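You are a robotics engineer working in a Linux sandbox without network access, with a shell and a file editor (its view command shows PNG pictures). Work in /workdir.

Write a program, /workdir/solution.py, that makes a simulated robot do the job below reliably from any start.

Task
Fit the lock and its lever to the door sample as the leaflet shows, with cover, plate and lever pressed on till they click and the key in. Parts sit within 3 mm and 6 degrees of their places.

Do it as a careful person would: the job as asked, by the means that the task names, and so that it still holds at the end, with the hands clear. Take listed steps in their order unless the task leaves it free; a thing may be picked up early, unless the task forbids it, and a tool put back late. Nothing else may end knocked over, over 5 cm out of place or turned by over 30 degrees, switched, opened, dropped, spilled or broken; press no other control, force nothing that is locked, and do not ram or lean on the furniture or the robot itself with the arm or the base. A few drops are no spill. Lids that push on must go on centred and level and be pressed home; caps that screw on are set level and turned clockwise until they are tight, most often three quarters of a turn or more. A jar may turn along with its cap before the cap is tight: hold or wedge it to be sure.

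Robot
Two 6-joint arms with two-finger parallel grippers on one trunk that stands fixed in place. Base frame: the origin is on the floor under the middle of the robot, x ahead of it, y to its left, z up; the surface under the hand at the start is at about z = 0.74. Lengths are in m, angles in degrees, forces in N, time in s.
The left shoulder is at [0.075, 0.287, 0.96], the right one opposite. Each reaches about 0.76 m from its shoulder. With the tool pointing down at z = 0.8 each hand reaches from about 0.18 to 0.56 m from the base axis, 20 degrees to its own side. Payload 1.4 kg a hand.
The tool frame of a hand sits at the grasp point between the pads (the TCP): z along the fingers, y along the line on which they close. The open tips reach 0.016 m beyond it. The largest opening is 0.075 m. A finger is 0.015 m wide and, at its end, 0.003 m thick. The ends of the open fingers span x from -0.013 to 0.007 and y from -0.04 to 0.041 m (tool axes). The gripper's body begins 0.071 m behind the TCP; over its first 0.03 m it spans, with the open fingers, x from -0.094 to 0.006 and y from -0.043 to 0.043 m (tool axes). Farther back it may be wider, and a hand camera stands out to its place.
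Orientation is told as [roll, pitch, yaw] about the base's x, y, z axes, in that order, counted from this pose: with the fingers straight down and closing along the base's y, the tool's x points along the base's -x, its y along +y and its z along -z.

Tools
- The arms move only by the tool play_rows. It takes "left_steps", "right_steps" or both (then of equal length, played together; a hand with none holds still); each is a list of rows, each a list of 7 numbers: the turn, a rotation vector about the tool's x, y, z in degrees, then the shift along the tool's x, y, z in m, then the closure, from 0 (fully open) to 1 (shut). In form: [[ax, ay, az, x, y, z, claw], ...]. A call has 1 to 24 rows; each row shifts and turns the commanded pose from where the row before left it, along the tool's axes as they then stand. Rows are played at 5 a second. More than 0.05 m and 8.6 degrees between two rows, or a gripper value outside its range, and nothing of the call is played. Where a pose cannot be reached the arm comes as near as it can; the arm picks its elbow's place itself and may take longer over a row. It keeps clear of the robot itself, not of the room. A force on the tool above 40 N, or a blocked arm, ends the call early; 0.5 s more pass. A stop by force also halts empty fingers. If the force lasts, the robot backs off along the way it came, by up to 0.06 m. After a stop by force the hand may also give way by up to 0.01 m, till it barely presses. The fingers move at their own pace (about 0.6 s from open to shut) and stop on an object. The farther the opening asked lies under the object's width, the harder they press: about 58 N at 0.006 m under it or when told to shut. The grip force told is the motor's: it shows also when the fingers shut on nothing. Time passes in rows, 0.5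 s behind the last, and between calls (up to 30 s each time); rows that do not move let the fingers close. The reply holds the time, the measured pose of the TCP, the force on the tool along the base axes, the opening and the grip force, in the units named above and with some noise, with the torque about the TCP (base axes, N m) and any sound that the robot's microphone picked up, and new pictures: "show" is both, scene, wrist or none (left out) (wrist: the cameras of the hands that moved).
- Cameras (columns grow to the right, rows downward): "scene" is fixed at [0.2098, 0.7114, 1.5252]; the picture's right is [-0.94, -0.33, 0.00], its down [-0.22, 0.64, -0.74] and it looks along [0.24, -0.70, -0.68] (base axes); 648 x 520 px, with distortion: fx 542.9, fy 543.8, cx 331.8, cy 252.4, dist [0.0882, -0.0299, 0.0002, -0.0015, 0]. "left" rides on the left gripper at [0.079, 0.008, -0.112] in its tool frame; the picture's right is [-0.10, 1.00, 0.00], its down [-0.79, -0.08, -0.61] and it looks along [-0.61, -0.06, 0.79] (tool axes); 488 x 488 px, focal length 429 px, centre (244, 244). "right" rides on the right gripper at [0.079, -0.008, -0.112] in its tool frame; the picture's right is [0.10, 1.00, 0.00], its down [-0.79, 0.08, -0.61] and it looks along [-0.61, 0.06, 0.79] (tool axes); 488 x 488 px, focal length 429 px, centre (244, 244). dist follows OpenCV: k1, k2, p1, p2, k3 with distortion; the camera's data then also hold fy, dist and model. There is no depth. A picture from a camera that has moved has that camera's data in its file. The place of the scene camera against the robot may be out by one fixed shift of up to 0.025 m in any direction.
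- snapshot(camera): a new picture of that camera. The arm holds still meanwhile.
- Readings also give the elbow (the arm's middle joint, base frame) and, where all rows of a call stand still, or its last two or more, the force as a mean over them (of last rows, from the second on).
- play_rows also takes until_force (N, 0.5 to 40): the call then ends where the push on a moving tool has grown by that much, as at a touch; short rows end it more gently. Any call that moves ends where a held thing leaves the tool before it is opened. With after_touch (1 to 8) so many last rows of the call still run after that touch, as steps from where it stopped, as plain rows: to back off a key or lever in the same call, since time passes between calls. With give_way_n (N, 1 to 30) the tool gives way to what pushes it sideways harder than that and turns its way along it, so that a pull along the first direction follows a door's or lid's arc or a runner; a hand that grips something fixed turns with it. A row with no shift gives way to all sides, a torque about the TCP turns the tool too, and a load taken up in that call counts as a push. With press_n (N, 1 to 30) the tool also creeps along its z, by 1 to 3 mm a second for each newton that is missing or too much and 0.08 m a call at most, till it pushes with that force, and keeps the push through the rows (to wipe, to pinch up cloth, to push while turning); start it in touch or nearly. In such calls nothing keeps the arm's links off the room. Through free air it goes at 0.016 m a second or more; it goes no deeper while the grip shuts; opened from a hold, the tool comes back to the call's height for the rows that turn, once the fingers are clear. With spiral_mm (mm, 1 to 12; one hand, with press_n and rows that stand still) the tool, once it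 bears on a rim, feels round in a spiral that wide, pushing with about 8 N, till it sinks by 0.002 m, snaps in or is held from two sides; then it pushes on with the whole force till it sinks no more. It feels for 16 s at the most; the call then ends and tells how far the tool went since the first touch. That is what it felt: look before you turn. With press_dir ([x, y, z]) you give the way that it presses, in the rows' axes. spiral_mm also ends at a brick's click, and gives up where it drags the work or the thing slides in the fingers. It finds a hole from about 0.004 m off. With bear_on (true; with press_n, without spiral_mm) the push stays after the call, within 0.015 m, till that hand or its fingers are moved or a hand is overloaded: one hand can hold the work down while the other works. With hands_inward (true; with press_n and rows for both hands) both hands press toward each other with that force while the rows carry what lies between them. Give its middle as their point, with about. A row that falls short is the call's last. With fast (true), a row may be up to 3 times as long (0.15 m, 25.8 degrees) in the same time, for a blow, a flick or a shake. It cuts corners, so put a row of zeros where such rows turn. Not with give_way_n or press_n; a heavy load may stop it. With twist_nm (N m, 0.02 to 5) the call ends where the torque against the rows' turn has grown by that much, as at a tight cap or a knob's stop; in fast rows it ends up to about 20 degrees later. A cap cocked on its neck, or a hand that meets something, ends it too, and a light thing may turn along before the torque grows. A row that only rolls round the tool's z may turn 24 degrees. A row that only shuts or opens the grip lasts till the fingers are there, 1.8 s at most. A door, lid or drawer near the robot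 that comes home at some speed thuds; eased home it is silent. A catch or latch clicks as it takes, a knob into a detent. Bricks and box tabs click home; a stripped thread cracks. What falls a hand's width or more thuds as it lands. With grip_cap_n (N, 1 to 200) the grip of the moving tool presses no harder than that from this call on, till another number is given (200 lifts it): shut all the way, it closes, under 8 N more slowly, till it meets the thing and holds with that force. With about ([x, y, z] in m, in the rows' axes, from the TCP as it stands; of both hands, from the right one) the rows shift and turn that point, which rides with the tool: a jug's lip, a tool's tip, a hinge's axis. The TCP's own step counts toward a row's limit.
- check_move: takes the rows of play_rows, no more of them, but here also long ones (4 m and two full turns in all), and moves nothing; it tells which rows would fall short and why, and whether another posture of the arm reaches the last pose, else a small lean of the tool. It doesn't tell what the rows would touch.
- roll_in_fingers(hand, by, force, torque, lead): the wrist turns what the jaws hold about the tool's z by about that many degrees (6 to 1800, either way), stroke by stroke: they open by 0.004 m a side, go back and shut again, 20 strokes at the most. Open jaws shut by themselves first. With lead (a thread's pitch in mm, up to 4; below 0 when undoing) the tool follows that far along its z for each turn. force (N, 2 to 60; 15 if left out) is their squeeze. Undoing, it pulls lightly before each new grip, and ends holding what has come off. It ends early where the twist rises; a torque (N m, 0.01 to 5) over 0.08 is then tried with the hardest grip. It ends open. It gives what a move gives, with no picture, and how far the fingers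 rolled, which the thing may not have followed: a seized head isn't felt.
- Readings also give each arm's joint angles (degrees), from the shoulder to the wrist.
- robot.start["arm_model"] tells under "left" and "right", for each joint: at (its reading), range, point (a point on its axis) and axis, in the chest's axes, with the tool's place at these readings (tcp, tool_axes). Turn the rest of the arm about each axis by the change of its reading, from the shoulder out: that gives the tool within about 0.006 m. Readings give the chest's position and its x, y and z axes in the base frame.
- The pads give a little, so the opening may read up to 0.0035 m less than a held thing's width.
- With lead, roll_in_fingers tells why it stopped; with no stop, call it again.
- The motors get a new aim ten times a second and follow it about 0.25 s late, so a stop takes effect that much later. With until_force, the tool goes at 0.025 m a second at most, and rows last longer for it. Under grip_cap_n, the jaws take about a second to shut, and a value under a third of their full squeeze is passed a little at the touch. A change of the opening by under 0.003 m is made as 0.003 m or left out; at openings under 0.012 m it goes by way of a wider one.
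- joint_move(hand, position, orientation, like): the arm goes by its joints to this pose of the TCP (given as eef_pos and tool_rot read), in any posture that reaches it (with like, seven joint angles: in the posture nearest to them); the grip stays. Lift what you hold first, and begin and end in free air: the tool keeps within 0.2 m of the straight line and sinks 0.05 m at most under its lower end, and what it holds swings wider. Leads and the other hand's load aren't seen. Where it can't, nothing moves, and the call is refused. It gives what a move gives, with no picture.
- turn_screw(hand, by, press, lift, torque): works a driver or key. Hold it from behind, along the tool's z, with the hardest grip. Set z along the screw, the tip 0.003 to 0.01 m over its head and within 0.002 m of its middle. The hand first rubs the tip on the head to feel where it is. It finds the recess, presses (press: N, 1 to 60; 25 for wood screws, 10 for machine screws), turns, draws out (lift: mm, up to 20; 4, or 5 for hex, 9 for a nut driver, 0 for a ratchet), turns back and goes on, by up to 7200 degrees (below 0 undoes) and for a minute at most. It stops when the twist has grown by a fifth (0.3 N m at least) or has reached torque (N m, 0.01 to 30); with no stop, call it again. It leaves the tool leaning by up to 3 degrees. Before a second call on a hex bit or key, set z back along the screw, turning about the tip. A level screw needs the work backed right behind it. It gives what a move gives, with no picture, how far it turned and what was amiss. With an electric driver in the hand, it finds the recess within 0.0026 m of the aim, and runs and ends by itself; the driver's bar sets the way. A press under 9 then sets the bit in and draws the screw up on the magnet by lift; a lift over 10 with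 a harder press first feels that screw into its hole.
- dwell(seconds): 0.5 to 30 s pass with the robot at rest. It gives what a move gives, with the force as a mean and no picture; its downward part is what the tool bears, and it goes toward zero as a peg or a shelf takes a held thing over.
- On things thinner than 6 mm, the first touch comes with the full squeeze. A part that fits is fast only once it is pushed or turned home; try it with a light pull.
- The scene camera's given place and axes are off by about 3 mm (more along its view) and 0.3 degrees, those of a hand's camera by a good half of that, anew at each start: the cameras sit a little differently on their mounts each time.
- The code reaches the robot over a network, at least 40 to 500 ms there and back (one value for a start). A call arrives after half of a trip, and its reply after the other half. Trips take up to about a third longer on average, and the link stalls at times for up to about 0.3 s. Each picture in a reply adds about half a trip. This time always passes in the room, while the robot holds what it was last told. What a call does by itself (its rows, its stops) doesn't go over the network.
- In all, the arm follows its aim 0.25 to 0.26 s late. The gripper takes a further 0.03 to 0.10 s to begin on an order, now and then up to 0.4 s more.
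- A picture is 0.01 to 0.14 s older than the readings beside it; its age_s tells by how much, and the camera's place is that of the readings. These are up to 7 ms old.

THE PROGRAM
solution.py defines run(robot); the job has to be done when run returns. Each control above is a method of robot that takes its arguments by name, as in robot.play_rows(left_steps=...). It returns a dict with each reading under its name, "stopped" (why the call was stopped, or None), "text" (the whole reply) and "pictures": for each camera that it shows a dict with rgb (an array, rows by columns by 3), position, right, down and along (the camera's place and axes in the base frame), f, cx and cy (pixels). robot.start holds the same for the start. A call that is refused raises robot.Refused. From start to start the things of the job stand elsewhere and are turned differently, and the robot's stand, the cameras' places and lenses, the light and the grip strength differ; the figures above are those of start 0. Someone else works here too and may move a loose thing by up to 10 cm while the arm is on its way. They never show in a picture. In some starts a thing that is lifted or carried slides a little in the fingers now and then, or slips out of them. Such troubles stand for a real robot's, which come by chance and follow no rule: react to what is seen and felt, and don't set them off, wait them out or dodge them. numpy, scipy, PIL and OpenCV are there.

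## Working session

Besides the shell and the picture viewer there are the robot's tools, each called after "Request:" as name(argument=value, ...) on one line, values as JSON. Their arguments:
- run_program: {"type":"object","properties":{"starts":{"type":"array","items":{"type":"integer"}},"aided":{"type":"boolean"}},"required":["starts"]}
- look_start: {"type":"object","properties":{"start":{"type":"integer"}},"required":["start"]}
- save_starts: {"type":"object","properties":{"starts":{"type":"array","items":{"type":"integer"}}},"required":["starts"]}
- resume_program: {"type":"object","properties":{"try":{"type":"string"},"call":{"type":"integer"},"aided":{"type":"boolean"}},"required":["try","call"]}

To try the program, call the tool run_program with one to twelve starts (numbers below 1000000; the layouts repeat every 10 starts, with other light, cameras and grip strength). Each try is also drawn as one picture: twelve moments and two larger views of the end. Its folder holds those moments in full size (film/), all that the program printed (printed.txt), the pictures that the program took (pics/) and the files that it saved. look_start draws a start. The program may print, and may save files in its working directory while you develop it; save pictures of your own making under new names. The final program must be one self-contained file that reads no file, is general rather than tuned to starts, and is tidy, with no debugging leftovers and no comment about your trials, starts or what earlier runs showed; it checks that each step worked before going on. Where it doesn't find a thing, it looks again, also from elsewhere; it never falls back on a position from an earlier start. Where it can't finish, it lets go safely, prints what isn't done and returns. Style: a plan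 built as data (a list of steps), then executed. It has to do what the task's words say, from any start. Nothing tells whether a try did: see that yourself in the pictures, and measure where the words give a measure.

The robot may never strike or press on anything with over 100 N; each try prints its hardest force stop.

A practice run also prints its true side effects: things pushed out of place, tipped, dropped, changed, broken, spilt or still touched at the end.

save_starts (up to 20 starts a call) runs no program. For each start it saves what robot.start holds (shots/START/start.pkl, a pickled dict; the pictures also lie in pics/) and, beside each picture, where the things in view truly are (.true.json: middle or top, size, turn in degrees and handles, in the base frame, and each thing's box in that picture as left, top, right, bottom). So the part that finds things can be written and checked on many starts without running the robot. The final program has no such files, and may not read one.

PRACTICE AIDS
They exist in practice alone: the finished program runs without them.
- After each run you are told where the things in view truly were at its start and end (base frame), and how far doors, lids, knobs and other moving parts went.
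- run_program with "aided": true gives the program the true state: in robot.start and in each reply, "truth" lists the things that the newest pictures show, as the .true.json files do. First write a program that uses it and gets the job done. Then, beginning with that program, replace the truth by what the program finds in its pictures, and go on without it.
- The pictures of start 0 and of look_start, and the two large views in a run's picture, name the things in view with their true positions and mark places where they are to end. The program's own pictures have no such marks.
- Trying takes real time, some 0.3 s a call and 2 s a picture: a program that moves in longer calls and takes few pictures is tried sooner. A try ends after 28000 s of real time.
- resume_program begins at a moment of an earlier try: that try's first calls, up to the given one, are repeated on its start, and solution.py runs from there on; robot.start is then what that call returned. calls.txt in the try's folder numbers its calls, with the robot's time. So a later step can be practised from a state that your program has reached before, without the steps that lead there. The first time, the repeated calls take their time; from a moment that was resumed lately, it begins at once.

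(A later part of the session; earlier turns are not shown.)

```bash
cd /workdir && cat src/f_eyes.py src/h_parts.py src/j_plan.py
```

```text
# ---------------------------------------------------------------- finding and following things

class Kind:
    """A thing that rests on the table: its shape and height, and how it is looked for."""

    def __init__(self, shape, height, yaws=(0,), step=0.002, paint="any", probes=((0, 0, 0),), least=(0.6, 90)):
        self.shape, self.resting, self.yaws, self.step = shape, pose(height * MM * Z), yaws, step
        self.paint, self.probes, self.least = paint, np.array(probes) * MM, least


def kinds():
    ring = [(21, 0, 0), (0, 21, 0), (-21, 0, 0), (0, -21, 0)]
    return {
        "door": Kind(door_with_mortise(), 65.5, range(-20, 21, 4), 0.004, least=(0.6, 250)),
        "holder": Kind(holder_shape(), 30, range(-48, 49, 4), 0.004, least=(0.62, 150)),
        "lock": Kind(lock_shape(), 31, range(-48, 49, 4), 0.004, "grey", [(-10, -35, 7)], (0.62, 220)),
        "cylinder": Kind(cylinder_shape(), 68, range(0, 360, 20), 0.002, "brass", [(0, 0, -5), (0, 0, -30)], (0.56, 100)),
        "plate": Kind(plate_shape(), 8.9, range(0, 360, 20), 0.002, "grey", ring, (0.7, 110)),
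        "cover": Kind(cover_shape(), 8.9, (0,), 0.002, "grey", ring, (0.74, 90)),
    }


BENCH = (0.16, 0.78, -0.64, 0.64)


class Eyes:
    """Fits the things' shapes to the hand cameras' pictures and keeps the belief up to date."""

    def __init__(self, start):
        self.belief = Belief(start)
        self.kinds = kinds()
        self.shapes = {}
        self.opening = {hand: start[hand + "_gripper_width"] for hand in HANDS}
        self.belief.put("table", "room", pose(TABLE * Z), spread((0, 0, 3), (0.3, 0.8, 0)))
        self.add("platform", platform_shape(), "room", np.eye(4), spread(0, 0))

    def open_picture(self, hand, data):
        picture = Picture(data)
        picture.hand, picture.camera = hand, hand + " camera"
        picture.read = camera_pose(data) @ inv(self.belief.mounts[hand])
        picture.blockers = [(finger_shape(self.opening[hand]), inv(self.belief.local[picture.camera]), 1.5 * MM)]
        self.belief.moved(hand, picture.read)
        return picture

    def blockers(self, picture, name):
        back, other = inv(self.belief.place(picture.camera)), partner(picture.hand)
        found = [(shape, back @ self.belief.place(key), -0.6 * MM) for key, shape in self.shapes.items() if key != name]
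        return found + [(hand_shape(self.opening[other]), back @ self.belief.place(other), 2 * MM)]

    def see_fingers(self, picture):
        """Learns from the fingers' edges how the camera sits on its hand."""
        shape = finger_shape(self.opening[picture.hand])
        shape.solids = []
        blockers, picture.blockers = picture.blockers, []
        expected, cov = self.belief.expect(picture.camera, picture.hand)
        fit = fit_near(picture, shape, expected, 2 * cov + spread(0.3, 0.05), tries=8)
        picture.blockers = blockers
        if fit.good(0.68):
            self.belief.learn(picture.camera, picture.hand, fit.place, fit.information, fit.pull)
        return fit

    def see(self, picture, name, doubts=(spread(0.5, 0.3),), quality=0.45, count=30):
        """Fits a thing near where it is believed to be, with growing doubts about that.

        Gives the fit, or None if the thing isn't seen there.
        """
        expected, cov = self.belief.expect(picture.camera, name)
        shape, blockers = self.shapes[name], self.blockers(picture, name)
        if len(picture.project(shape, expected, blockers)[0]) < 0.8 * count:
            return None
        fit, doubt = fit_near(picture, shape, expected, 2 * cov + doubts[0], blockers), doubts[0]
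        for wider in doubts[1:]:
            if not fit.good(0.68, count):
                other = fit_near(picture, shape, expected, 2 * cov + wider, blockers, 7)
                if other.merit - 0.3 * max(fit.count - other.count, 0) > fit.merit + 5 + 0.055 * fit.count:
                    fit, doubt = other, wider
        surprise = self.belief.surprise(picture.camera, name, fit)
        note(picture, name, fit, surprise)
        if not fit.good(quality, count):
            return None
        if surprise > 30 or doubt is not doubts[0]:
            self.belief.loosen(name, doubt)
        self.belief.learn(picture.camera, name, fit.place, fit.information, fit.pull)
        return fit

    def candidates(self, picture, name, area=BENCH):
        """Fits of a thing at the likeliest places on the table, best first."""
        kind = self.kinds[name]
        table, cov = self.belief.expect(picture.camera, "table")
        found = []
        for place in sweep(picture, inv(table), kind, area):
            spin = 0.5 * (kind.yaws[1] - kind.yaws[0]) if len(kind.yaws) > 1 else 0.1
            slopes = adjoint(inv(place))
            slopes[[0, 1, 5]] = 0
            doubt = slopes @ cov @ slopes.T + spread((kind.step / MM, kind.step / MM, 1), (0.3, 0.3, spin))
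            doubt += np.linalg.norm(doubt[2, 2]) * np.diag([0.5, 0.5, 0, 0, 0, 0])
            found.append(fit_near(picture, kind.shape, table @ place, doubt, self.blockers(picture, name)))
        found.sort(key=lambda fit: -fit.quality * min(1, fit.count / 80))
        if found and found[0].good(0.35):
            doubt = spread(1.5, (1, 1, spin / 2) if kind.step > 0.003 else (0.2, 0.2, spin / 2))
            again = fit_near(picture, kind.shape, found[0].place, doubt, self.blockers(picture, name), tries=6)
            if again.quality > found[0].quality + 0.02:
                found[0] = again
        return found

    def convincing(self, name, fit):
        holes = name == "cylinder" or (fit.holes or 0) > 0.66
        return fit.good(*self.kinds[name].least) and holes

    def add(self, name, shape, parent, local, cov):
        self.belief.put(name, parent, local, cov)
        self.shapes[name] = shape

    def settle(self, picture, name, fit):
        """Takes a fit as the first sight of a thing that rests on the table."""
        kind = self.kinds[name]
        place = self.belief.between("table", picture.camera)[0] @ fit.place
        resting = flat(*place[:2, 3], 0, yaw_of(place)) @ kind.resting
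        self.add(name, kind.shape, "table", resting, spread((40, 40, 1.5 if name == "door" else 0.4), (0.1, 0.1, 5)))
        self.belief.learn(picture.camera, name, fit.place, fit.information, fit.pull)


def note(*what):
    pass


# ---------------------------------------------------------------- the parts, their seats and their grips

class Grip:
    """A way to hold a part: the tool's pose in the part's frame, before the fingers shut and after.

    The fingers come along `way`, opened by `slack` more than the width. To get hold of a thin
    part, their tips first have to `touch` what it lies on.
    """

    def __init__(self, tool, width, slack, cost, way, tolerance=(1.3, 1.3, 1.2), shut=None, touch=False):
        self.tool, self.shut = tool, tool if shut is None else shut
        self.width, self.opening = width * MM, (width + slack) * MM
        self.cost, self.way, self.tolerance, self.touch = cost, way, np.array(tolerance) * MM, touch


def grips_from_above(point, width, azimuths, cost=0.0, slack=14):
    """Grips with level closing that bring the fingertips' lowest corner down to a point."""
    found = []
    for azimuth in azimuths:
        for lean in range(-15, 60, 5):
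            axes = downward(azimuth, lean)
            corner = min(((7, 0, 16), (-5, 0, 15)), key=lambda tip: (axes @ tip)[2])
            place = np.add(point, turn(Z, azimuth) @ X * -2 * np.sign(lean + 5)) - axes @ corner
            found.append(Grip(pose(place * MM, axes), width, slack, cost + 0.12 * abs(lean - 5), -Z))
    return found


def lock_grips():
    """Grips from the front: one pad under the forend, the other over it with its tip on the case."""
    found = []
    for dip in range(14, 23, 2):
        along, _, up = turn(Y, dip).T
        for y in (-30, -17, -4):
            lower, upper = np.array([-55, y, -9.8]), np.array([-52, y, 9.8])
            tip = lower + along * (13.5 + (upper - lower) @ along)
            width = max((upper - lower) @ up, (7 - tip[2]) / up[2] - 0.5)
            for swing in range(-28, 29, 4):
                for side in (-1, 1):
                    axes = turn(Y, dip) @ turn(Z, swing) @ np.c_[side * Y, side * Z, X]
                    tool = pose((tip + up * width / 2 - axes @ (1, 0, 15.5)) * MM, axes)
                    cost = 0.35 * (dip - 14) ** 2 + 0.1 * abs(swing) + 0.15 * (y + 30)
                    shut = about((lower + upper) / 2, turn(Y, 13.5 - dip)) @ tool
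                    found.append(Grip(tool, width, 20, cost, along, (3, 2.5, 1.0), shut))
    return found


class Part:
    """How a part is taken and fitted. Lengths are given in millimetres, the seat in the door's frame.

    The part is lifted by `lift` to get free and starts `standoff` before its seat. Its `tip` may
    catch at the distances `catches`, and over the last `snap` it has to be pressed. A part with
    an `entry` pose goes in askew at first.
    """

    def __init__(self, name, seat, grips, lift, standoff, tip=(0, 0, 0), catches=(), snap=0, turns=(0,), twists=True,
                 way=-Z, weight=0.3, middle=(0, 0, 0), entry=None):
        self.name, self.grips, self.turns, self.twists = name, grips, turns, twists
        self.seat, self.way, self.weight = pose(np.array(seat) * MM), way, weight
        self.askew, self.entry = entry is not None, np.eye(4) if entry is None else entry
        self.lift, self.standoff, self.snap = lift * MM, standoff * MM, snap * MM
        self.tip, self.middle, self.catches = np.array(tip) * MM, np.array(middle) * MM, np.array(catches) * MM


LEADING_CORNER = np.array([24.7, -112.3, 0])
LOCK_DEPTH = 76.6


def parts():
    all_round = range(0, 360, 15)
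    return {part.name: part for part in [
        Part("lock", (0, 0, -19.8), lock_grips(), 30, 85, way=X, weight=4.4, middle=(-18, -30, 0),
             entry=about(LEADING_CORNER, turn(Z, 3) @ turn(Y, 3))),
        Part("cylinder", (0, -72, 13.3),
             grips_from_above((0, -3, -10.5), 17, (90, 270)) + grips_from_above((0, -8, -10.5), 33, (0, 180), 3)
             + grips_from_above((0, -1, -10.5), 17, (80, 100, 260, 280), 6),
             15, 60, (0, -6, -68), (54.7, 41.9), weight=2.3, middle=(0, -6, -34)),
        Part("spindle", (0, 0, 37), grips_from_above((0, 0, -18), 8, range(0, 360, 90)),
             32, 60, (0, 0, -92), (55, 42.2), turns=range(0, 360, 90), middle=(0, 0, -46)),
        Part("rose", (0, 0, 7.7), grips_from_above((0, 0, -6), 50, all_round, slack=20),
             18, 52, (0, 0, -7.8), (38, 10), turns=(0, 180)),
        Part("cover", (0, 0, 9), grips_from_above((0, 0, -7), 54, all_round, slack=20),
             12, 43, (0, 0, -5), (30, 7.7), 4, turns=all_round, twists=False),
        Part("plate", (0, -80.1, 8.9), grips_from_above((0, 0, -7), 54, all_round, slack=20),
             12, 21, (0, 8.1, -8.9), (13.3,), 4,
             entry=pose(2.5 * MM * Y) @ about((0, 8.1, -8.9), turn(X, -12))),
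        Part("lever", (0, 0, 9), grips_from_above((0, 0, 28), 19, (0, 180)),
             32, 35, (0, 0, 0), (28.5,), 8, weight=1.5, middle=(45, 0, 45)),
        Part("key", (0, -72, 43.3),
             grips_from_above((0, 0, -16), 5.7, (90, 270)) + grips_from_above((0, 0, -16), 24.9, (0, 180), 3),
             32, 33, (0, 0, -56), (26,)),
    ]}


ON_HOLDER = {"spindle": (spindle_shape, (-40, 75, 67), 0), "rose": (rose_shape, (30, 60, 7.7), 0),
             "lever": (lever_shape, (19.7, -60, 0), 2.2), "key": (key_shape, (-40, -60, 30), 0)}


# ---------------------------------------------------------------- choosing hands and grips

class Choice:
    """A hand, a grip and the pose that the part is to be brought to."""

    def __init__(self, cost, hand, grip, goal=None):
        self.cost, self.hand, self.grip, self.goal = cost, hand, grip, goal


def cheapest_first(choices):
    return sorted((choice for choice in choices if choice.cost < np.inf), key=lambda choice: choice.cost)


class Planner:
    SPOTS = list(product(np.arange(0.28, 0.47, 0.045), np.arange(-0.3, 0.31, 0.06)))
    MEETINGS = np.array(list(product((0.35, 0.42), (-0.07, 0, 0.07), (TABLE + 0.13, TABLE + 0.2))))

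    def __init__(self, arms):
        self.arms, self.eyes, self.belief = arms, arms.eyes, arms.belief
        self.random = np.random.default_rng(0)

    def placed(self, names):
        return [(self.eyes.shapes[name], self.belief.place(name)) for name in names]

    def loose(self):
        """The small parts that stand on the table."""
        return [name for name in ("cylinder", "plate", "cover") if name in self.eyes.shapes and self.belief.parent[name] == "table"]

    def fitted(self):
        return [name for name in ("door", "cylinder", "rose", "cover", "plate") if name == "door" or self.belief.parent[name] == "door"]

    def beneath(self, part, place):
        """The stands, and the things that a part at this place rests on or against."""
        shape = self.eyes.shapes[part.name]
        return [name for name, other in self.eyes.shapes.items() if name != part.name
                and (name in ("holder", "rest") or gap(shape, place, other, self.belief.place(name), 0.003) < 0.003)]

    def pick_poses(self, hand, part, grip, place):
        """The tool's poses for taking a part that stands at a place: coming near, holding, lifted."""
        tool = place @ grip.tool
        near = self.arms.within_reach(hand, shifted(tool, -0.032 * place[:3, :3] @ grip.way))
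        return [near, tool, shifted(tool, (part.lift + 0.008) * Z)]

    def seat_poses(self, part, grip, seat):
        """The tool's poses for fitting a part: before its seat and in it."""
        door = self.belief.place("door")
        return [door @ shifted(seat, -part.standoff * part.way) @ part.entry @ grip.shut,
                door @ shifted(seat, -0.03 * part.way[0] * part.way) @ grip.shut]

    def strain(self, hand, poses):
        """A cost for nearing the joints' limits, without bound beyond them."""
        margin = self.arms.margin(hand, np.array(poses)).min(0)
        return np.where(margin < 3, np.inf, 30 / np.maximum(margin, 3))

    def bodies(self, hand, part, grip, tool):
        """The gripper, the forearm and the part at a pose of the tool."""
        load = self.eyes.shapes[part.name], inv(grip.tool)
        return self.arms.bodies(hand, self.arms.chains[hand].joints(tool), grip.opening, load)

    def crowding(self, hand, part, grip, poses, support, without=()):
        """A cost for coming near other things, without bound at a touch. The fingertips may near the support."""
        arms, others = self.arms, (part.name, *support, *without)
        obstacles, supports = arms.obstacles(hand, others), self.placed(support)
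        loose = self.placed(name for name in self.loose() if name not in others)
        least, tips = 0.015, 0.0005
        for tool in poses:
            gripper, forearm, load = self.bodies(hand, part, grip, tool)
            least = arms.room([(hand_shape(grip.opening, False), tool), forearm], supports, limit=least - 0.002) + 0.002
            least = arms.room([gripper, forearm], obstacles, False, least)
            least = arms.room([load], loose, False, least)
            tips = arms.room([gripper], supports, limit=0.0005) if tips > 0 else tips
            if least < 0.004 or tips < -0.0025:
                return np.inf
        return 0.05 / least + 2000 * (0.0005 - tips)

    def seatings(self, hand, part, grips):
        """For each of these grips, the choices of a seat that the hand reaches."""
        seats = [part.seat @ flat(0, 0, 0, spin) for spin in part.turns]
        for grip in grips:
            poses = np.array([self.seat_poses(part, grip, seat) for seat in seats]).transpose(1, 0, 2, 3)
            yield from cheapest_first(Choice(grip.cost + cost, hand, grip, seat)
                                      for cost, seat in zip(self.strain(hand, poses), seats))[:3]

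    def clear_at_seat(self, part, choice, without=()):
        poses = self.seat_poses(part, choice.grip, choice.goal)
        return self.crowding(choice.hand, part, choice.grip, poses, self.fitted(), without)

    def choose(self, part, place, without=()):
        """The best way to bring a part from a place straight to its seat, or None."""
        options, support = [], self.beneath(part, place)
        for hand, grip in product(HANDS, part.grips if tilt_of(place) < 30 else ()):
            if self.strain(hand, [place @ grip.tool]) < np.inf:
                cost = self.strain(hand, self.pick_poses(hand, part, grip, place))
                options += [Choice(option.cost + cost, hand, grip, option.goal) for option in self.seatings(hand, part, [grip])]
        best = Choice(np.inf, None, None)
        for option in cheapest_first(options):
            if option.cost + 6.5 >= best.cost:
                break
            hand, grip = option.hand, option.grip
            option.cost += self.crowding(hand, part, grip, self.pick_poses(hand, part, grip, place), support, without)
            if option.cost < best.cost:
                option.cost += self.clear_at_seat(part, option, without)
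            best = min(best, option, key=lambda choice: choice.cost)
        return best if best.hand else None

    def swept(self, part, choice):
        """The shapes of arm and part at the poses that a choice leads through."""
        hand, grip = choice.hand, choice.grip
        poses = self.pick_poses(hand, part, grip, self.belief.place(part.name)) + self.seat_poses(part, grip, choice.goal)
        return [body for tool in poses for body in self.bodies(hand, part, grip, tool)]

    def pickings(self, hand, part, grips, most):
        """The cheapest of these grips with which a hand can take the part where it is."""
        place, found = self.belief.place(part.name), []
        support = self.beneath(part, place)
        for choice in cheapest_first(Choice(grip.cost + self.strain(hand, self.pick_poses(hand, part, grip, place)), hand, grip)
                                     for grip in grips if self.strain(hand, [place @ grip.tool]) < np.inf):
            choice.cost += self.crowding(hand, part, choice.grip, self.pick_poses(hand, part, choice.grip, place), support)
            found = cheapest_first(found + [choice])
            if len(found) == most:
                break
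        return found

    def fittings(self, hand, part, most):
        """The cheapest grips with which a hand can fit the part, each with its seat."""
        found = []
        for choice in cheapest_first(self.seatings(hand, part, part.grips)):
            if len(found) < most and all(choice.grip is not other.grip for other in found):
                choice.cost += self.clear_at_seat(part, choice)
                found = cheapest_first(found + [choice])
        return found

    def detour(self, part, avoid=()):
        """The best way to stand a part on a free spot of the table from which it can be fitted, or None."""
        place, table = self.belief.place(part.name), self.belief.place("table")
        firsts = [choice for hand in HANDS if tilt_of(place) < 30 for choice in self.pickings(hand, part, part.grips, 16)]
        seconds = [choice for hand in HANDS for choice in self.fittings(hand, part, 4)]
        shape, resting = self.eyes.shapes[part.name], self.eyes.kinds[part.name].resting
        obstacles = self.arms.obstacles(None, [part.name]) + list(avoid)
        options = []
        for x, y in self.SPOTS if firsts and seconds else ():
            room = self.arms.room([(shape, table @ flat(x, y, 0, 0) @ resting)], obstacles, False, 0.07)
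            goals = np.array([flat(x, y, 0, yaw) @ resting for yaw in range(0, 360, 20)])
            there, onward = (np.array([choice.cost + self.strain(choice.hand, [table @ goals @ choice.grip.tool])
                                       for choice in group]) for group in (firsts, seconds))
            for goal, first, cost in zip(goals, there.argmin(0), there.min(0) + onward.min(0)) if room > 0.035 else ():
                cost += 0.2 / room + 5 * apart(table @ goal, place)[0]
                options.append(Choice(cost, firsts[first].hand, firsts[first].grip, goal))
        found = []
        for option in cheapest_first(options)[:60]:
            if len(found) < 5 and all(apart(option.goal, other.goal)[0] > 0.01 for other in found):
                poses = self.pick_poses(option.hand, part, option.grip, table @ option.goal)
                option.cost += self.strain(option.hand, poses) + self.crowding(option.hand, part, option.grip, poses, ())
                onward = option.cost < np.inf and self.choose(part, table @ option.goal)
                if onward:
                    option.cost += onward.cost
                    found.append(option)
        return min(found, key=lambda option: option.cost, default=None)

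    # -- passing a part from hand to hand

    def hindrance(self, part, first, second, taker):
        """A cost for how a hand with the first grip is in the way of one that takes the second, and in its sight."""
        least = 0.015
        for back, other_back, opening in ((0, 0, first.opening), (0, 0.015, first.width), (0, 0.03, first.width),
                                          (0.015, 0, first.opening), (0.03, 0, first.opening)):
            least = gap(hand_shape(opening), shifted(first.tool, -back * first.way),
                        hand_shape(second.opening), shifted(second.tool, -other_back * second.way), least)
            if least < 0.005:
                return np.inf
        giver, eye = inv(first.tool), (second.tool @ self.belief.local[taker + " camera"])[:3, 3]
        points = self.eyes.shapes[part.name].seen_from(eye)[:, :3]
        return 0.06 / least + 20 * hand_shape(first.width).hides(carry(giver, points), carry(giver, eye)).mean()

    def meeting(self, part, first, second):
        """The cost and the pose of the part at which the hands of two choices best meet."""
        arms, shape = self.arms, self.eyes.shapes[part.name]
        places = np.tile(np.eye(4), (15000, 1, 1))
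        places[:, :3, :3] = Rotation.from_quat(self.random.normal(size=(len(places), 4))).as_matrix()
        places[:, :3, 3] = self.random.choice(self.MEETINGS, len(places)) - places[:, :3, :3] @ shape.middle
        tools = {choice: [choice.grip.tool, shifted(choice.grip.tool, -0.035 * choice.grip.way) @ pose(-0.06 * Z)]
                 for choice in (first, second)}
        costs = sum(2 * self.strain(choice.hand, [places @ tool for tool in tools[choice]]) for choice in tools)
        costs += 20 * ((places @ np.r_[shape.middle, 1])[:, 2] - TABLE) + 0.7 * part.weight * (1 - places[:, 2, 2] ** 2)
        obstacles = arms.obstacles(None, [part.name])
        for k in [k for k in np.argsort(costs)[:40] if costs[k] < np.inf]:
            giver, taker = ([body for tool in tools[choice] for body in self.bodies(choice.hand, part, choice.grip, places[k] @ tool)]
                            for choice in tools)
            room = min(arms.room(giver[:2] + giver[2:5], obstacles), arms.room(taker[:2] + taker[3:5], obstacles),
                       arms.room(giver[1:2], taker[:3], False), arms.room(taker[1:2], giver[:3], False))
            if room > 0.025:
                return costs[k], places[k]
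        return np.inf, None

    def relay(self, part, firsts):
        """The best of some ways to hold a part for the other hand, with that hand's way to fit it; or None."""
        seconds = {hand: self.fittings(hand, part, 45) for hand in {partner(first.hand) for first in firsts}}
        pairs = sorted(((first.cost + second.cost, first, second) for first in firsts for second in seconds[partner(first.hand)]),
                       key=lambda pair: pair[0])
        best, tries = (np.inf, None), 0
        for cost, first, second in pairs:
            if cost + 10 > best[0] or tries > 60:
                break
            cost += self.hindrance(part, first.grip, second.grip, second.hand)
            if cost + 6 < best[0]:
                tries += 1
                more, place = self.meeting(part, first, second)
                if cost + more < best[0]:
                    best = cost + more, (Choice(cost + more, first.hand, first.grip, place), second)
        return best[1]

    def spare_pickings(self, part, stray):
        """The ways to pick up a part that lies anyhow."""
        place, relief = self.belief.between("table", part.name)[0], Relief(self.eyes, [part.name])
        grips = [grip for pinch in stray.pinches for grip in pinch.grips(place, relief)
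                 if gap(hand_shape(grip.opening, False), grip.tool, stray.shape, np.eye(4)) > 0.001]
        return [choice for hand in HANDS for choice in self.pickings(hand, part, grips, 40)]

    def resting_place(self, part, stray, hand, grip):
        """Where on the table a hand can best lay down what it holds, or None."""
        arms, table, options = self.arms, self.belief.place("table"), []
        if part.name == "lock" and "rest" in self.eyes.shapes:
            options.append(Choice(-20, hand, grip, self.belief.local["rest"]))
        for down in [-Z, *stray.downs]:
            lying = pose(axes=lying_on(down).as_matrix()) @ pose(-stray.shape.middle)
            low = carry(lying, stray.shape.cloud)[:, 2].min()
            fall = max(low - carry(lying @ grip.tool, hand_shape(grip.opening).cloud)[:, 2].min(), 0)
            options += [Choice(400 * fall + abs(y), hand, grip, flat(x, y, fall - low, yaw) @ lying)
                        for (x, y), yaw in product(self.SPOTS, range(0, 360, 30))]
        for option in options:
            option.cost += self.strain(hand, [table @ shifted(option.goal, height * Z) @ grip.tool for height in (0, 0.04)])
        for option in cheapest_first(options):
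            obstacles = arms.obstacles(hand, ["rest"] if option is options[0] and part.name == "lock" else ())
            if arms.room(self.bodies(hand, part, grip, table @ option.goal @ grip.tool), obstacles, False) > 0.012:
                return option
        return None
```

```bash
cd /workdir && cat src/k_job.py src/z_main.py
```

```text
# ---------------------------------------------------------------- the job

class Fitter:
    ATTEMPTS = 7

    def __init__(self, robot):
        self.eyes = Eyes(robot.start)
        self.arms = Arms(robot, self.eyes)
        self.lookout = Lookout(self.arms)
        self.planner = Planner(self.arms)
        self.belief = self.eyes.belief
        self.parts, self.strays = parts(), strays()
        self.grips, self.busy, self.missed = {}, None, set()

    def survey(self, *names):
        self.withdraw()
        self.lookout.survey(names)

    def withdraw(self):
        for hand in HANDS:
            self.arms.park(hand)

    def give_up(self, refused):
        """Lays down what is held and draws the hands back, as far as that can be done."""
        for step in (self.free_hands, self.withdraw):
            try:
                step()
            except (Setback, refused) as trouble:
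                print("Also: %s." % trouble)

    def fit(self, name):
        """Fetches a part and fits it. After a setback the part is searched for, and the step is begun again."""
        part, trouble = self.parts[name], None
        for _ in range(self.ATTEMPTS):
            try:
                if trouble:
                    self.recover(trouble)
                if self.belief.parent[name] != "door":
                    choice = self.fetch(part)
                    mark("held " + name, choice)
                    self.put_in(part, choice)
                return
            except Hopeless:
                raise
            except Setback as setback:
                note("TROUBLE", setback)
                trouble = setback
        raise trouble

    def fetch(self, part):
        """Gets a part into a hand that can fit it. If need be, it or things in its way are stood elsewhere first."""
        planner, self.busy = self.planner, part.name
        for _ in range(4):
            place = self.belief.place(part.name)
            others = [name for name in planner.loose() if name != part.name]
            choice, unhindered = planner.choose(part, place), planner.choose(part, place, others)
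            if choice and choice.cost < unhindered.cost + 12:
                break
            avoid = planner.swept(part, unhindered) if unhindered else []
            name = min(others, key=lambda key: self.arms.room(avoid, planner.placed([key]), False)) if avoid else part.name
            detour = name in planner.loose() and planner.detour(self.parts[name], avoid)
            if not detour:
                break
            self.stand_elsewhere(self.parts[name], detour)
            choice = None
        if choice:
            self.take(part, choice)
            return choice
        relay = planner.relay(part, planner.spare_pickings(part, self.strays[part.name]))
        if not relay:
            raise Hopeless("no hand can bring the %s to its place" % part.name)
        self.take(part, relay[0])
        return self.hand_over(part, relay[0].hand)

    def put_in(self, part, choice):
        if part.name == "lock":
            self.slide_lock_in(choice.hand)
            self.let_go(choice.hand, "door")
            self.push_lock_home(choice.hand, choice.grip)
        else:
            self.fit_from_above(part, choice.hand, choice.goal)
            self.let_go(choice.hand, "door")
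            self.check_seat(part, choice)

    # -- after a setback

    def free_hands(self):
        """Draws empty hands back from their work, and lays down what a hand holds."""
        arms = self.arms
        for hand in HANDS:
            if not arms.held[hand] and not arms.parked(hand):
                arms.draw_back(hand, 0.03)
                arms.rise(hand, 0.02)
        for hand, name in list(arms.held.items()):
            if name:
                arms.park(partner(hand))
                choice = self.planner.resting_place(self.parts[name], self.strays[name], hand, self.actual_grip(hand))
                if not choice:
                    raise Hopeless("there is no room to lay down the " + name)
                self.set_down(self.parts[name], choice)

    def homes(self, part):
        """The poses in the holes of other things into which a part may have fallen back."""
        found = [("door", part.seat @ flat(0, 0, 0, spin)) for spin in part.turns[:1] if not part.snap and part.name != "lock"]
        if part.name in ON_HOLDER:
            found.append(("holder", pose(np.array(ON_HOLDER[part.name][1]) * MM, turn(Y, ON_HOLDER[part.name][2]))))
        return found

    def recover(self, trouble):
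        """Frees the hands and finds the part that they were busy with, which may have been set elsewhere or fallen."""
        name, lookout = self.busy, self.lookout
        self.free_hands()
        if isinstance(trouble, Moved):
            return
        if isinstance(trouble, Missing) and name not in self.missed | lookout.strayed:
            self.missed.add(name)
            if self.belief.parent[name] == "holder":
                return lookout.find_again("holder") or lookout.survey(["holder"])
            if lookout.find_again(name):
                return
        lookout.hunt(name, self.strays[name], self.homes(self.parts[name]))
        mark("found " + name)

    # -- taking and letting go

    def settle(self, hand, aim, tolerance, point=0 * Z, tries=8):
        """Corrects the tool's pose till one of its points is within a tolerance along each of its axes."""
        for _ in range(tries):
            off = inv(aim) @ self.belief.place(hand)
            note("  settle", (carry(off, point) - point) / MM, np.degrees(rotvec(off)))
            if (np.abs(carry(off, point) - point) < tolerance).all() and np.abs(rotvec(off)).max() < np.radians(1.2):
                return True
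            self.arms.glide(hand, aim, 0.006)
        return False

    def in_fingers(self, hand, shift_mm, turn_degrees):
        """The doubt about a held thing's pose after it may have slid between the pads."""
        slopes = adjoint(inv(self.belief.local[self.arms.held[hand]]) @ pose(0.008 * Z))
        return slopes @ spread(np.array([1, 0.2, 1]) * shift_mm, np.array([0.3, 1, 0.3]) * turn_degrees) @ slopes.T

    def look_at_load(self, hand):
        """Looks how a thing sits in the fingers."""
        doubts = spread(0.5, 0.3), self.in_fingers(hand, 2.5, 3), self.in_fingers(hand, 6, 10)
        self.lookout.look(hand, self.arms.held[hand], doubts=doubts)

    def actual_grip(self, hand):
        """The hand's grip as the part now sits in it."""
        grip = copy(self.grips[hand])
        grip.tool = grip.shut = inv(self.belief.local[self.arms.held[hand]])
        return grip

    def grasp(self, part, choice):
        """Brings the fingers round a part by sight and shuts them."""
        arms, belief, name, hand, grip = self.arms, self.belief, part.name, choice.hand, choice.grip
        note("TAKE", name, hand, choice.cost, grip.tool[:3, 2] * 10, grip.width)

        def aim(back=0.0, far=0.0):
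            tool = belief.place(name) @ shifted(grip.tool, -back * grip.way) @ pose(-far * Z)
            return arms.within_reach(hand, tool, 10 if back else 0)

        def watch():
            self.lookout.confirm(hand, name)
            distance, angle = apart(planned, belief.place(name))
            if distance > 0.02 or angle > 12:
                raise Moved("the %s has moved" % name)
        self.busy, planned = name, belief.place(name)
        far = [view for view in ((0.04, 0.06), (0.05, 0.035), (0.065, 0)) if arms.admits(hand, aim(*view), also=arms.other_arm(hand))]
        for view in far[:1] + [(0.028, 0)]:
            arms.claw[hand] = 0.0 if view in far else max(0, 1 - grip.opening / arms.OPEN)
            arms.travel(hand, aim(*view))
            watch()
        arms.glide(hand, aim(0.016), 0.006)
        if grip.opening - grip.width < 0.01:
            self.settle(hand, aim(0.016), grip.tolerance)
            watch()
        arms.glide(hand, aim(0.005), 0.006)
        self.settle(hand, aim(), 1.5 * grip.tolerance)
        watch()
        self.settle(hand, aim(), grip.tolerance)
        arms.idle_bias[hand] = arms.bias[hand]
        if grip.touch:
            arms.glide(hand, aim(-0.001), rows=4, force=-1.5 * arms.up(), point=0.015 * Z)
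        off = six_of(inv(grip.tool) @ belief.between(name, hand)[0]) * (1, 0, 1, 1, 1, 1)
        width = arms.fingers(hand, 0)[hand + "_gripper_width"]
        note("closed", width / MM, grip.width / MM, off)
        if not max(grip.width - 0.006, 0.4 * grip.width) < width < grip.width + 0.004:
            arms.fingers(hand, grip.opening)
            raise Missing("the fingers did not close on the %s" % name)
        belief.put(name, hand, inv(grip.shut @ nudge(off)), spread(0.5, 0.8))
        self.eyes.shapes[name], self.grips[hand] = self.strays[name].shape, grip
        arms.held[hand], arms.width[hand] = name, width
        arms.weight[hand] = part.weight, carry(belief.local[name], part.middle)

    def take(self, part, choice):
        arms, belief, hand = self.arms, self.belief, choice.hand
        stands_in_holder = belief.parent[part.name] == "holder"
        on_seat = np.linalg.norm((belief.between("door", part.name)[0] - part.seat)[:2, 3]) < 0.008
        arms.park(partner(hand))
        self.grasp(part, choice)
        if stands_in_holder:
            self.pull_out(part, hand)
        else:
            lift = part.standoff if on_seat else part.lift
            arms.glide(hand, shifted(belief.place(hand), (lift + 0.008) * arms.up()), 0.006)
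        self.check_hold(part, hand)

    def check_hold(self, part, hand):
        """Feels and looks how a part sits in the fingers that now bear it alone."""
        self.arms.weigh(hand, self.arms.weight[hand][1])
        self.belief.loosen(part.name, self.in_fingers(hand, 1.8, 2.5))
        self.look_at_load(hand)
        note("in hand", six_of(inv(self.grips[hand].tool) @ self.belief.between(part.name, hand)[0]), self.arms.weight[hand][0])

    def hand_over(self, part, giver):
        """Passes a part to the other hand, which takes it so that it can be fitted. Gives that hand's choice."""
        arms, taker = self.arms, partner(giver)
        for _ in range(3):
            relay = self.planner.relay(part, [Choice(0, giver, self.actual_grip(giver))])
            if not relay:
                break
            arms.travel(giver, relay[0].goal @ relay[0].grip.tool)
            self.look_at_load(giver)
            if apart(relay[0].grip.tool, self.actual_grip(giver).tool)[1] < 4:
                self.grasp(part, relay[1])
                arms.glide(taker, self.belief.place(taker), rows=3, free=False)
                self.let_go(giver, taker)
                arms.draw_back(giver, 0.06)
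                arms.park(giver)
                self.check_hold(part, taker)
                return relay[1]
        raise Setback("the %s cannot be passed to the other hand" % part.name)

    def pull_out(self, part, hand):
        """Draws a part upright out of the holder, rocking it a little. If the holder comes along, it goes back."""
        arms, belief = self.arms, self.belief
        held, weight = belief.local[part.name], arms.weight[hand]
        place = belief.between("holder", part.name)[0]
        upright = belief.place("holder") @ flat(*place[:3, 3], yaw_of(place))
        for tilt in (0 * Z, -Y, Y, X, -X):
            heights = np.r_[0, 0, np.linspace(0, part.lift + 0.008, 12), part.lift + 0.008]
            rocking = [0.7 * np.array([np.cos(2 * k), np.sin(2 * k), 0]) * (2 < k < 11) + tilt for k in range(len(heights))]
            arms.trace(hand, [upright @ pose(height * Z) @ about(part.tip / MM, rot(np.radians(lean))) @ inv(held)
                              for height, lean in zip(heights, rocking)])
            excess = arms.weigh(hand, weight[1]) - part.weight
            note("excess", excess)
            if excess < 1 or excess < 2.2 and self.eyes.see(arms.picture(hand), "holder"):
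                return
            arms.glide(hand, upright @ inv(held), 0.004, free=False)
            arms.weight[hand] = weight
            arms.glide(hand, upright @ inv(held), rows=4, free=False)
        raise Setback("the %s sticks in the holder" % part.name)

    def let_go(self, hand, parent):
        """Leaves what a hand holds to a parent: eases the arm, opens the fingers and draws them back."""
        arms, belief, grip = self.arms, self.belief, self.grips[hand]
        way = belief.place(arms.held[hand])[:3, :3] @ grip.way
        arms.release(hand, parent)
        arms.glide(hand, belief.place(hand), rows=4, free=False)
        arms.fingers(hand, grip.opening)
        arms.reach(hand, arms.within_reach(hand, shifted(belief.place(hand), -0.032 * way)), 0.006)

    def set_down(self, part, choice):
        arms, belief, hand, name = self.arms, self.belief, choice.hand, part.name

        def aim(height):
            return belief.place("table") @ shifted(choice.goal, height * Z) @ inv(belief.local[name])
        arms.travel(hand, aim(0.02))
        self.look_at_load(hand)
        self.settle(hand, aim(0.008), 0.002)
        arms.glide(hand, aim(-0.002), 0.002, force=-(2 + part.weight) * Z, point=carry(belief.local[name], part.middle))
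        self.let_go(hand, "table")

    def stand_elsewhere(self, part, choice):
        self.take(part, choice)
        self.set_down(part, choice)
        place = self.belief.local[part.name]
        resting = flat(*place[:2, 3], 0, yaw_of(place)) @ self.eyes.kinds[part.name].resting
        self.belief.put(part.name, "table", resting, spread((3, 3, 0.4), (0.1, 0.1, 3)))
        self.lookout.confirm(choice.hand, part.name)

    # -- the lock

    def lock_tool(self, hand, depth, inset=0.0, rise=0.0, yaw=0.0, pitch=0.0):
        """The tool's pose that puts the lock's leading corner so many millimetres into the mortise."""
        place = shifted(self.parts["lock"].seat, np.array([depth - LOCK_DEPTH, inset, rise]) * MM)
        askew = about(LEADING_CORNER, turn(Z, yaw) @ turn(Y, pitch))
        return self.belief.place("door") @ place @ askew @ inv(self.belief.local["lock"])

    def lock_corner(self):
        """Depth, inset and rise of the lock's leading corner in millimetres."""
        off = inv(self.parts["lock"].seat) @ self.belief.between("door", "lock")[0]
        corner = carry(off, LEADING_CORNER * MM) / MM - LEADING_CORNER + LOCK_DEPTH * X
        note("  corner", corner, np.degrees(rotvec(off)))
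        return corner

    def catch_mortise(self, hand, offset):
        """Sets the lock's leading corner on the door's edge and slides it up or down till it drops in."""
        arms = self.arms
        corner = carry(self.belief.local["lock"], LEADING_CORNER * MM)
        arms.glide(hand, self.lock_tool(hand, 1.5, 5, offset, 3, 3), 0.003, free=False)
        depth, _, rise = self.lock_corner()
        way, strength = -np.sign(rise - offset), 0.0
        for _ in range(12):
            force = np.array([2, 0, way * strength])
            arms.glide(hand, self.lock_tool(hand, depth + 1, 5, offset, 3, 3), force=force, point=corner)
            depth, _, rise = self.lock_corner()
            if depth > 3.5:
                return True
            way, strength = (-way, 0.3) if way * (rise - offset) > 1.5 else (way, strength + 0.4)
        return False

    def slide_lock_in(self, hand):
        """Leads the lock into the mortise, corner first, as far as the fingers can follow."""
        arms = self.arms
        corner, rear = carry(self.belief.local["lock"], np.array([LEADING_CORNER, (24.7, -30, 0)]) * MM)
        arms.travel(hand, self.lock_tool(hand, -12, 5, 25, 3, 3))
        for offset in (0, 0, -1.5, 1.5, 0, -3, 3):
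            for back in (-12, -8):
                self.belief.loosen("lock", spread(0.3, 0.5))
                self.look_at_load(hand)
                arms.glide(hand, self.lock_tool(hand, back, 5, offset, 3, 3), 0.006)
            if not self.catch_mortise(hand, offset):
                continue
            depth = min(self.lock_corner()[0], 6)
            arms.glide(hand, self.lock_tool(hand, depth, -1, 0, 3, 1), rows=4, force=np.array([1.5, -1.5, 0]), point=corner)
            arms.glide(hand, self.lock_tool(hand, 14, -1, 0, 1.5), 0.002, force=np.array([2, -1, 0]), point=corner)
            for push in np.arange(2, 7, 0.5):
                depth = self.lock_corner()[0]
                if depth > 48:
                    return
                arms.glide(hand, self.lock_tool(hand, min(depth + 15, 50)), 0.003, force=push * X, point=rear)
            arms.glide(hand, self.lock_tool(hand, -8), 0.004, force=-X, point=rear)
        raise Setback("the lock does not go into the mortise")

    def push_lock_home(self, hand, grip):
        """Pushes the forend into its recess with the shut fingers."""
        arms, belief, seat = self.arms, self.belief, self.parts["lock"].seat
        tip = np.array([1, 0, 16]) * MM

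        def aim(out, y):
            place = carry(seat, np.array([-55 - out, y, 0]) * MM) - grip.tool[:3, :3] @ tip
            return belief.place("door") @ pose(place, grip.tool[:3, :3])
        arms.fingers(hand, 0.002)
        for y in (-30, -45, -12, -30):
            belief.loosen("lock", spread((2, 0.5, 0.5), 0.3))
            self.lookout.look(hand, "lock")
            out = LOCK_DEPTH - self.lock_corner()[0]
            self.settle(hand, aim(out + 6, y), 0.002)
            arms.glide(hand, aim(out - 2, y), 0.004, free=False)
            arms.glide(hand, aim(0, y), 0.003, force=2.5 * X, point=tip)
            note("  tip", (inv(aim(0, y)) @ belief.place(hand))[:3, 3] / MM)
            arms.glide(hand, aim(0, y), rows=5, force=9 * X, point=tip)
            arms.glide(hand, belief.place(hand), rows=4, force=X, point=tip)
            short = (aim(0, y) - belief.place(hand))[0, 3]
            note("  short", short / MM)
            arms.glide(hand, aim(30, y), 0.006)
            belief.put("lock", "door", shifted(seat, -max(short, 0) * X), spread((2, 0.5, 0.4), 0.2))
            self.lookout.look(hand, "lock")
            if short < 0.002 and self.lock_corner()[0] > LOCK_DEPTH - 3.5:
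                belief.put("lock", "door", seat, spread(0.3, 0.1))
                return
        raise Hopeless("the lock does not go home")

    # -- the parts that go in from above

    def over_seat(self, part, seat, height, twist=0.0):
        """The tool's pose that holds a part at a height over its seat."""
        place = shifted(seat, height * Z) @ about(part.tip / MM, turn(Z, twist))
        return self.belief.place("door") @ place @ inv(self.belief.local[part.name])

    def off_seat(self, part, seat):
        """How far the part's tip is from its place, along the door's axes."""
        place = self.belief.between("door", part.name)[0]
        off = carry(place, part.tip) - carry(seat, part.tip)
        note("  off", off / MM, np.degrees(rotvec(place @ inv(seat))))
        return off

    def hover(self, part, hand, seat):
        """Brings a part just over where it goes in, by sight."""
        for height in (part.standoff + 0.004, part.standoff, part.catches[0] + 0.004):
            self.look_at_load(hand)
            aim = self.over_seat(part, seat @ part.entry, height)
            self.settle(hand, aim, 0.0015, carry(self.belief.local[part.name], part.tip), 3)

    def hook_on(self, part, hand, seat):
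        """Sets a tilted part on, draws its low end against what it goes over, and levels it."""
        tip, height = carry(self.belief.local[part.name], part.tip), part.catches[0] - 0.0015
        for entry, force in ((part.entry, (0, 0, -1.2)), (part.entry, (0, -2.9, -1.5)), (np.eye(4), (0, -2, -2))):
            self.arms.glide(hand, self.over_seat(part, seat @ entry, height - 0.001), 0.003, 4, force=np.array(force), point=tip)
            height = self.off_seat(part, seat)[2]
        return height < part.catches[0] - 0.0025

    def feel_in(self, part, hand, seat, play):
        """Lowers a part with a light push. Where it catches, it is nudged and twisted about till it sinks."""
        arms = self.arms
        tip = carry(self.belief.local[part.name], part.tip)
        if not part.askew:
            arms.glide(hand, self.over_seat(part, seat, part.catches[0] - 0.0025), 0.002, free=False)
        elif not self.hook_on(part, hand, seat):
            return False
        lowest, stalls, strength = part.catches[0], 0, 0.0
        while stalls < 14:
            *aside, height = self.off_seat(part, seat)
            if np.hypot(*aside) > 0.007 or height < -0.006:
                return False
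            if height < part.snap + 0.0015:
                return True
            if height < lowest - 0.002:
                lowest, stalls, strength = height, 0, 0.0
                goal = max([height - 0.015, -0.002] + [catch - 0.002 for catch in part.catches if catch < height - 0.001])
                arms.glide(hand, self.over_seat(part, seat, goal), 0.003, 3, force=-0.6 * Z, point=tip)
                continue
            stalls += 1
            strength = np.clip(strength + (0.35 if np.hypot(*aside) < 0.002 else -0.2), 0, 2.5)
            nudge_way = unit(np.array([np.cos(2.4 * stalls), np.sin(2.4 * stalls)]) - np.divide(aside, 0.0012))
            twist = part.twists * play * min((stalls - 1) / 9, 1) * np.sin(1.9 * stalls)
            force = np.r_[strength * nudge_way, -1.3 - 0.1 * stalls]
            arms.glide(hand, self.over_seat(part, seat, height - 0.001, twist), 0.003, 4, force=force, point=tip)
        return False

    def press(self, part, hand, seat):
        """Bears on a held part. One that has to click gets ever harder shoves till it does."""
        arms, point, clicks = self.arms, self.belief.local[part.name][:3, 3], self.arms.clicks
        for force in (12, 16, 20, 24, 28, 32, 35) if part.snap else (0,):
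            aim = self.over_seat(part, seat, self.off_seat(part, seat)[2] - 0.001)
            arms.glide(hand, aim, rows=4, force=-(8 if part.snap else 3) * arms.up(), point=point)
            if force:
                arms.shove(hand, (8 - force) * arms.up())
                note("  shove", force)
            if arms.clicks > clicks:
                return True
        return not part.snap

    def fit_from_above(self, part, hand, seat):
        arms = self.arms
        arms.travel(hand, self.over_seat(part, seat @ part.entry, part.standoff + 0.012))
        for *aside, play in ((0, 0, 3.5), (0, 0, 6), (-1.2, 0, 9), (1.2, 0, 9), (0, 1.2, 12), (0, -1.2, 12)):
            clicks, aim = arms.clicks, shifted(seat, np.r_[aside, 0] * MM)
            self.hover(part, hand, aim)
            if self.feel_in(part, hand, aim, play) and (part.snap and arms.clicks > clicks or self.press(part, hand, seat)):
                return
            note("AGAIN")
            arms.glide(hand, self.belief.place(hand), rows=4, free=False)
            rise = part.standoff + 0.008 - self.off_seat(part, seat)[2]
            arms.glide(hand, shifted(self.belief.place(hand), rise * arms.up()), 0.004, free=False)
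            arms.glide(hand, self.over_seat(part, seat @ part.entry, part.standoff + 0.008), 0.004)
            self.belief.loosen(part.name, self.in_fingers(hand, 1.5, 2))
        raise Setback("the %s does not go in" % part.name)

    def check_seat(self, part, choice):
        """Looks whether a part that was let go sits in its place."""
        self.belief.put(part.name, "door", choice.goal, spread((0.4, 0.4, 1.5), (0.5, 0.5, 2)))
        seen = self.lookout.look(choice.hand, part.name, doubts=(spread(0.5, 0.3), spread((0.5, 0.5, 5), 1)))
        if not seen or self.off_seat(part, choice.goal)[2] > 0.003:
            raise Setback("the %s does not sit in its place" % part.name)


def mark(*what):
    pass


# ---------------------------------------------------------------- the plan

PLAN = [
    ("survey", "holder", "lock", "cylinder", "plate", "cover"),
    ("fit", "lock"),
    ("fit", "cylinder"),
    ("fit", "spindle"),
    ("fit", "rose"),
    ("fit", "cover"),
    ("fit", "plate"),
    ("fit", "lever"),
    ("fit", "key"),
    ("withdraw",),
]


def run(robot):
    fitter = Fitter(robot)
    for number, (action, *things) in enumerate(PLAN):
        try:
            getattr(fitter, action)(*things)
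        except (Setback, robot.Refused) as trouble:
            print("Stopped: %s." % trouble)
            print("Not done: %s." % "; ".join(" ".join(step) for step in PLAN[number:]))
            fitter.give_up(robot.Refused)
            return
    print("The lock and its lever are fitted and the key is in.")
```

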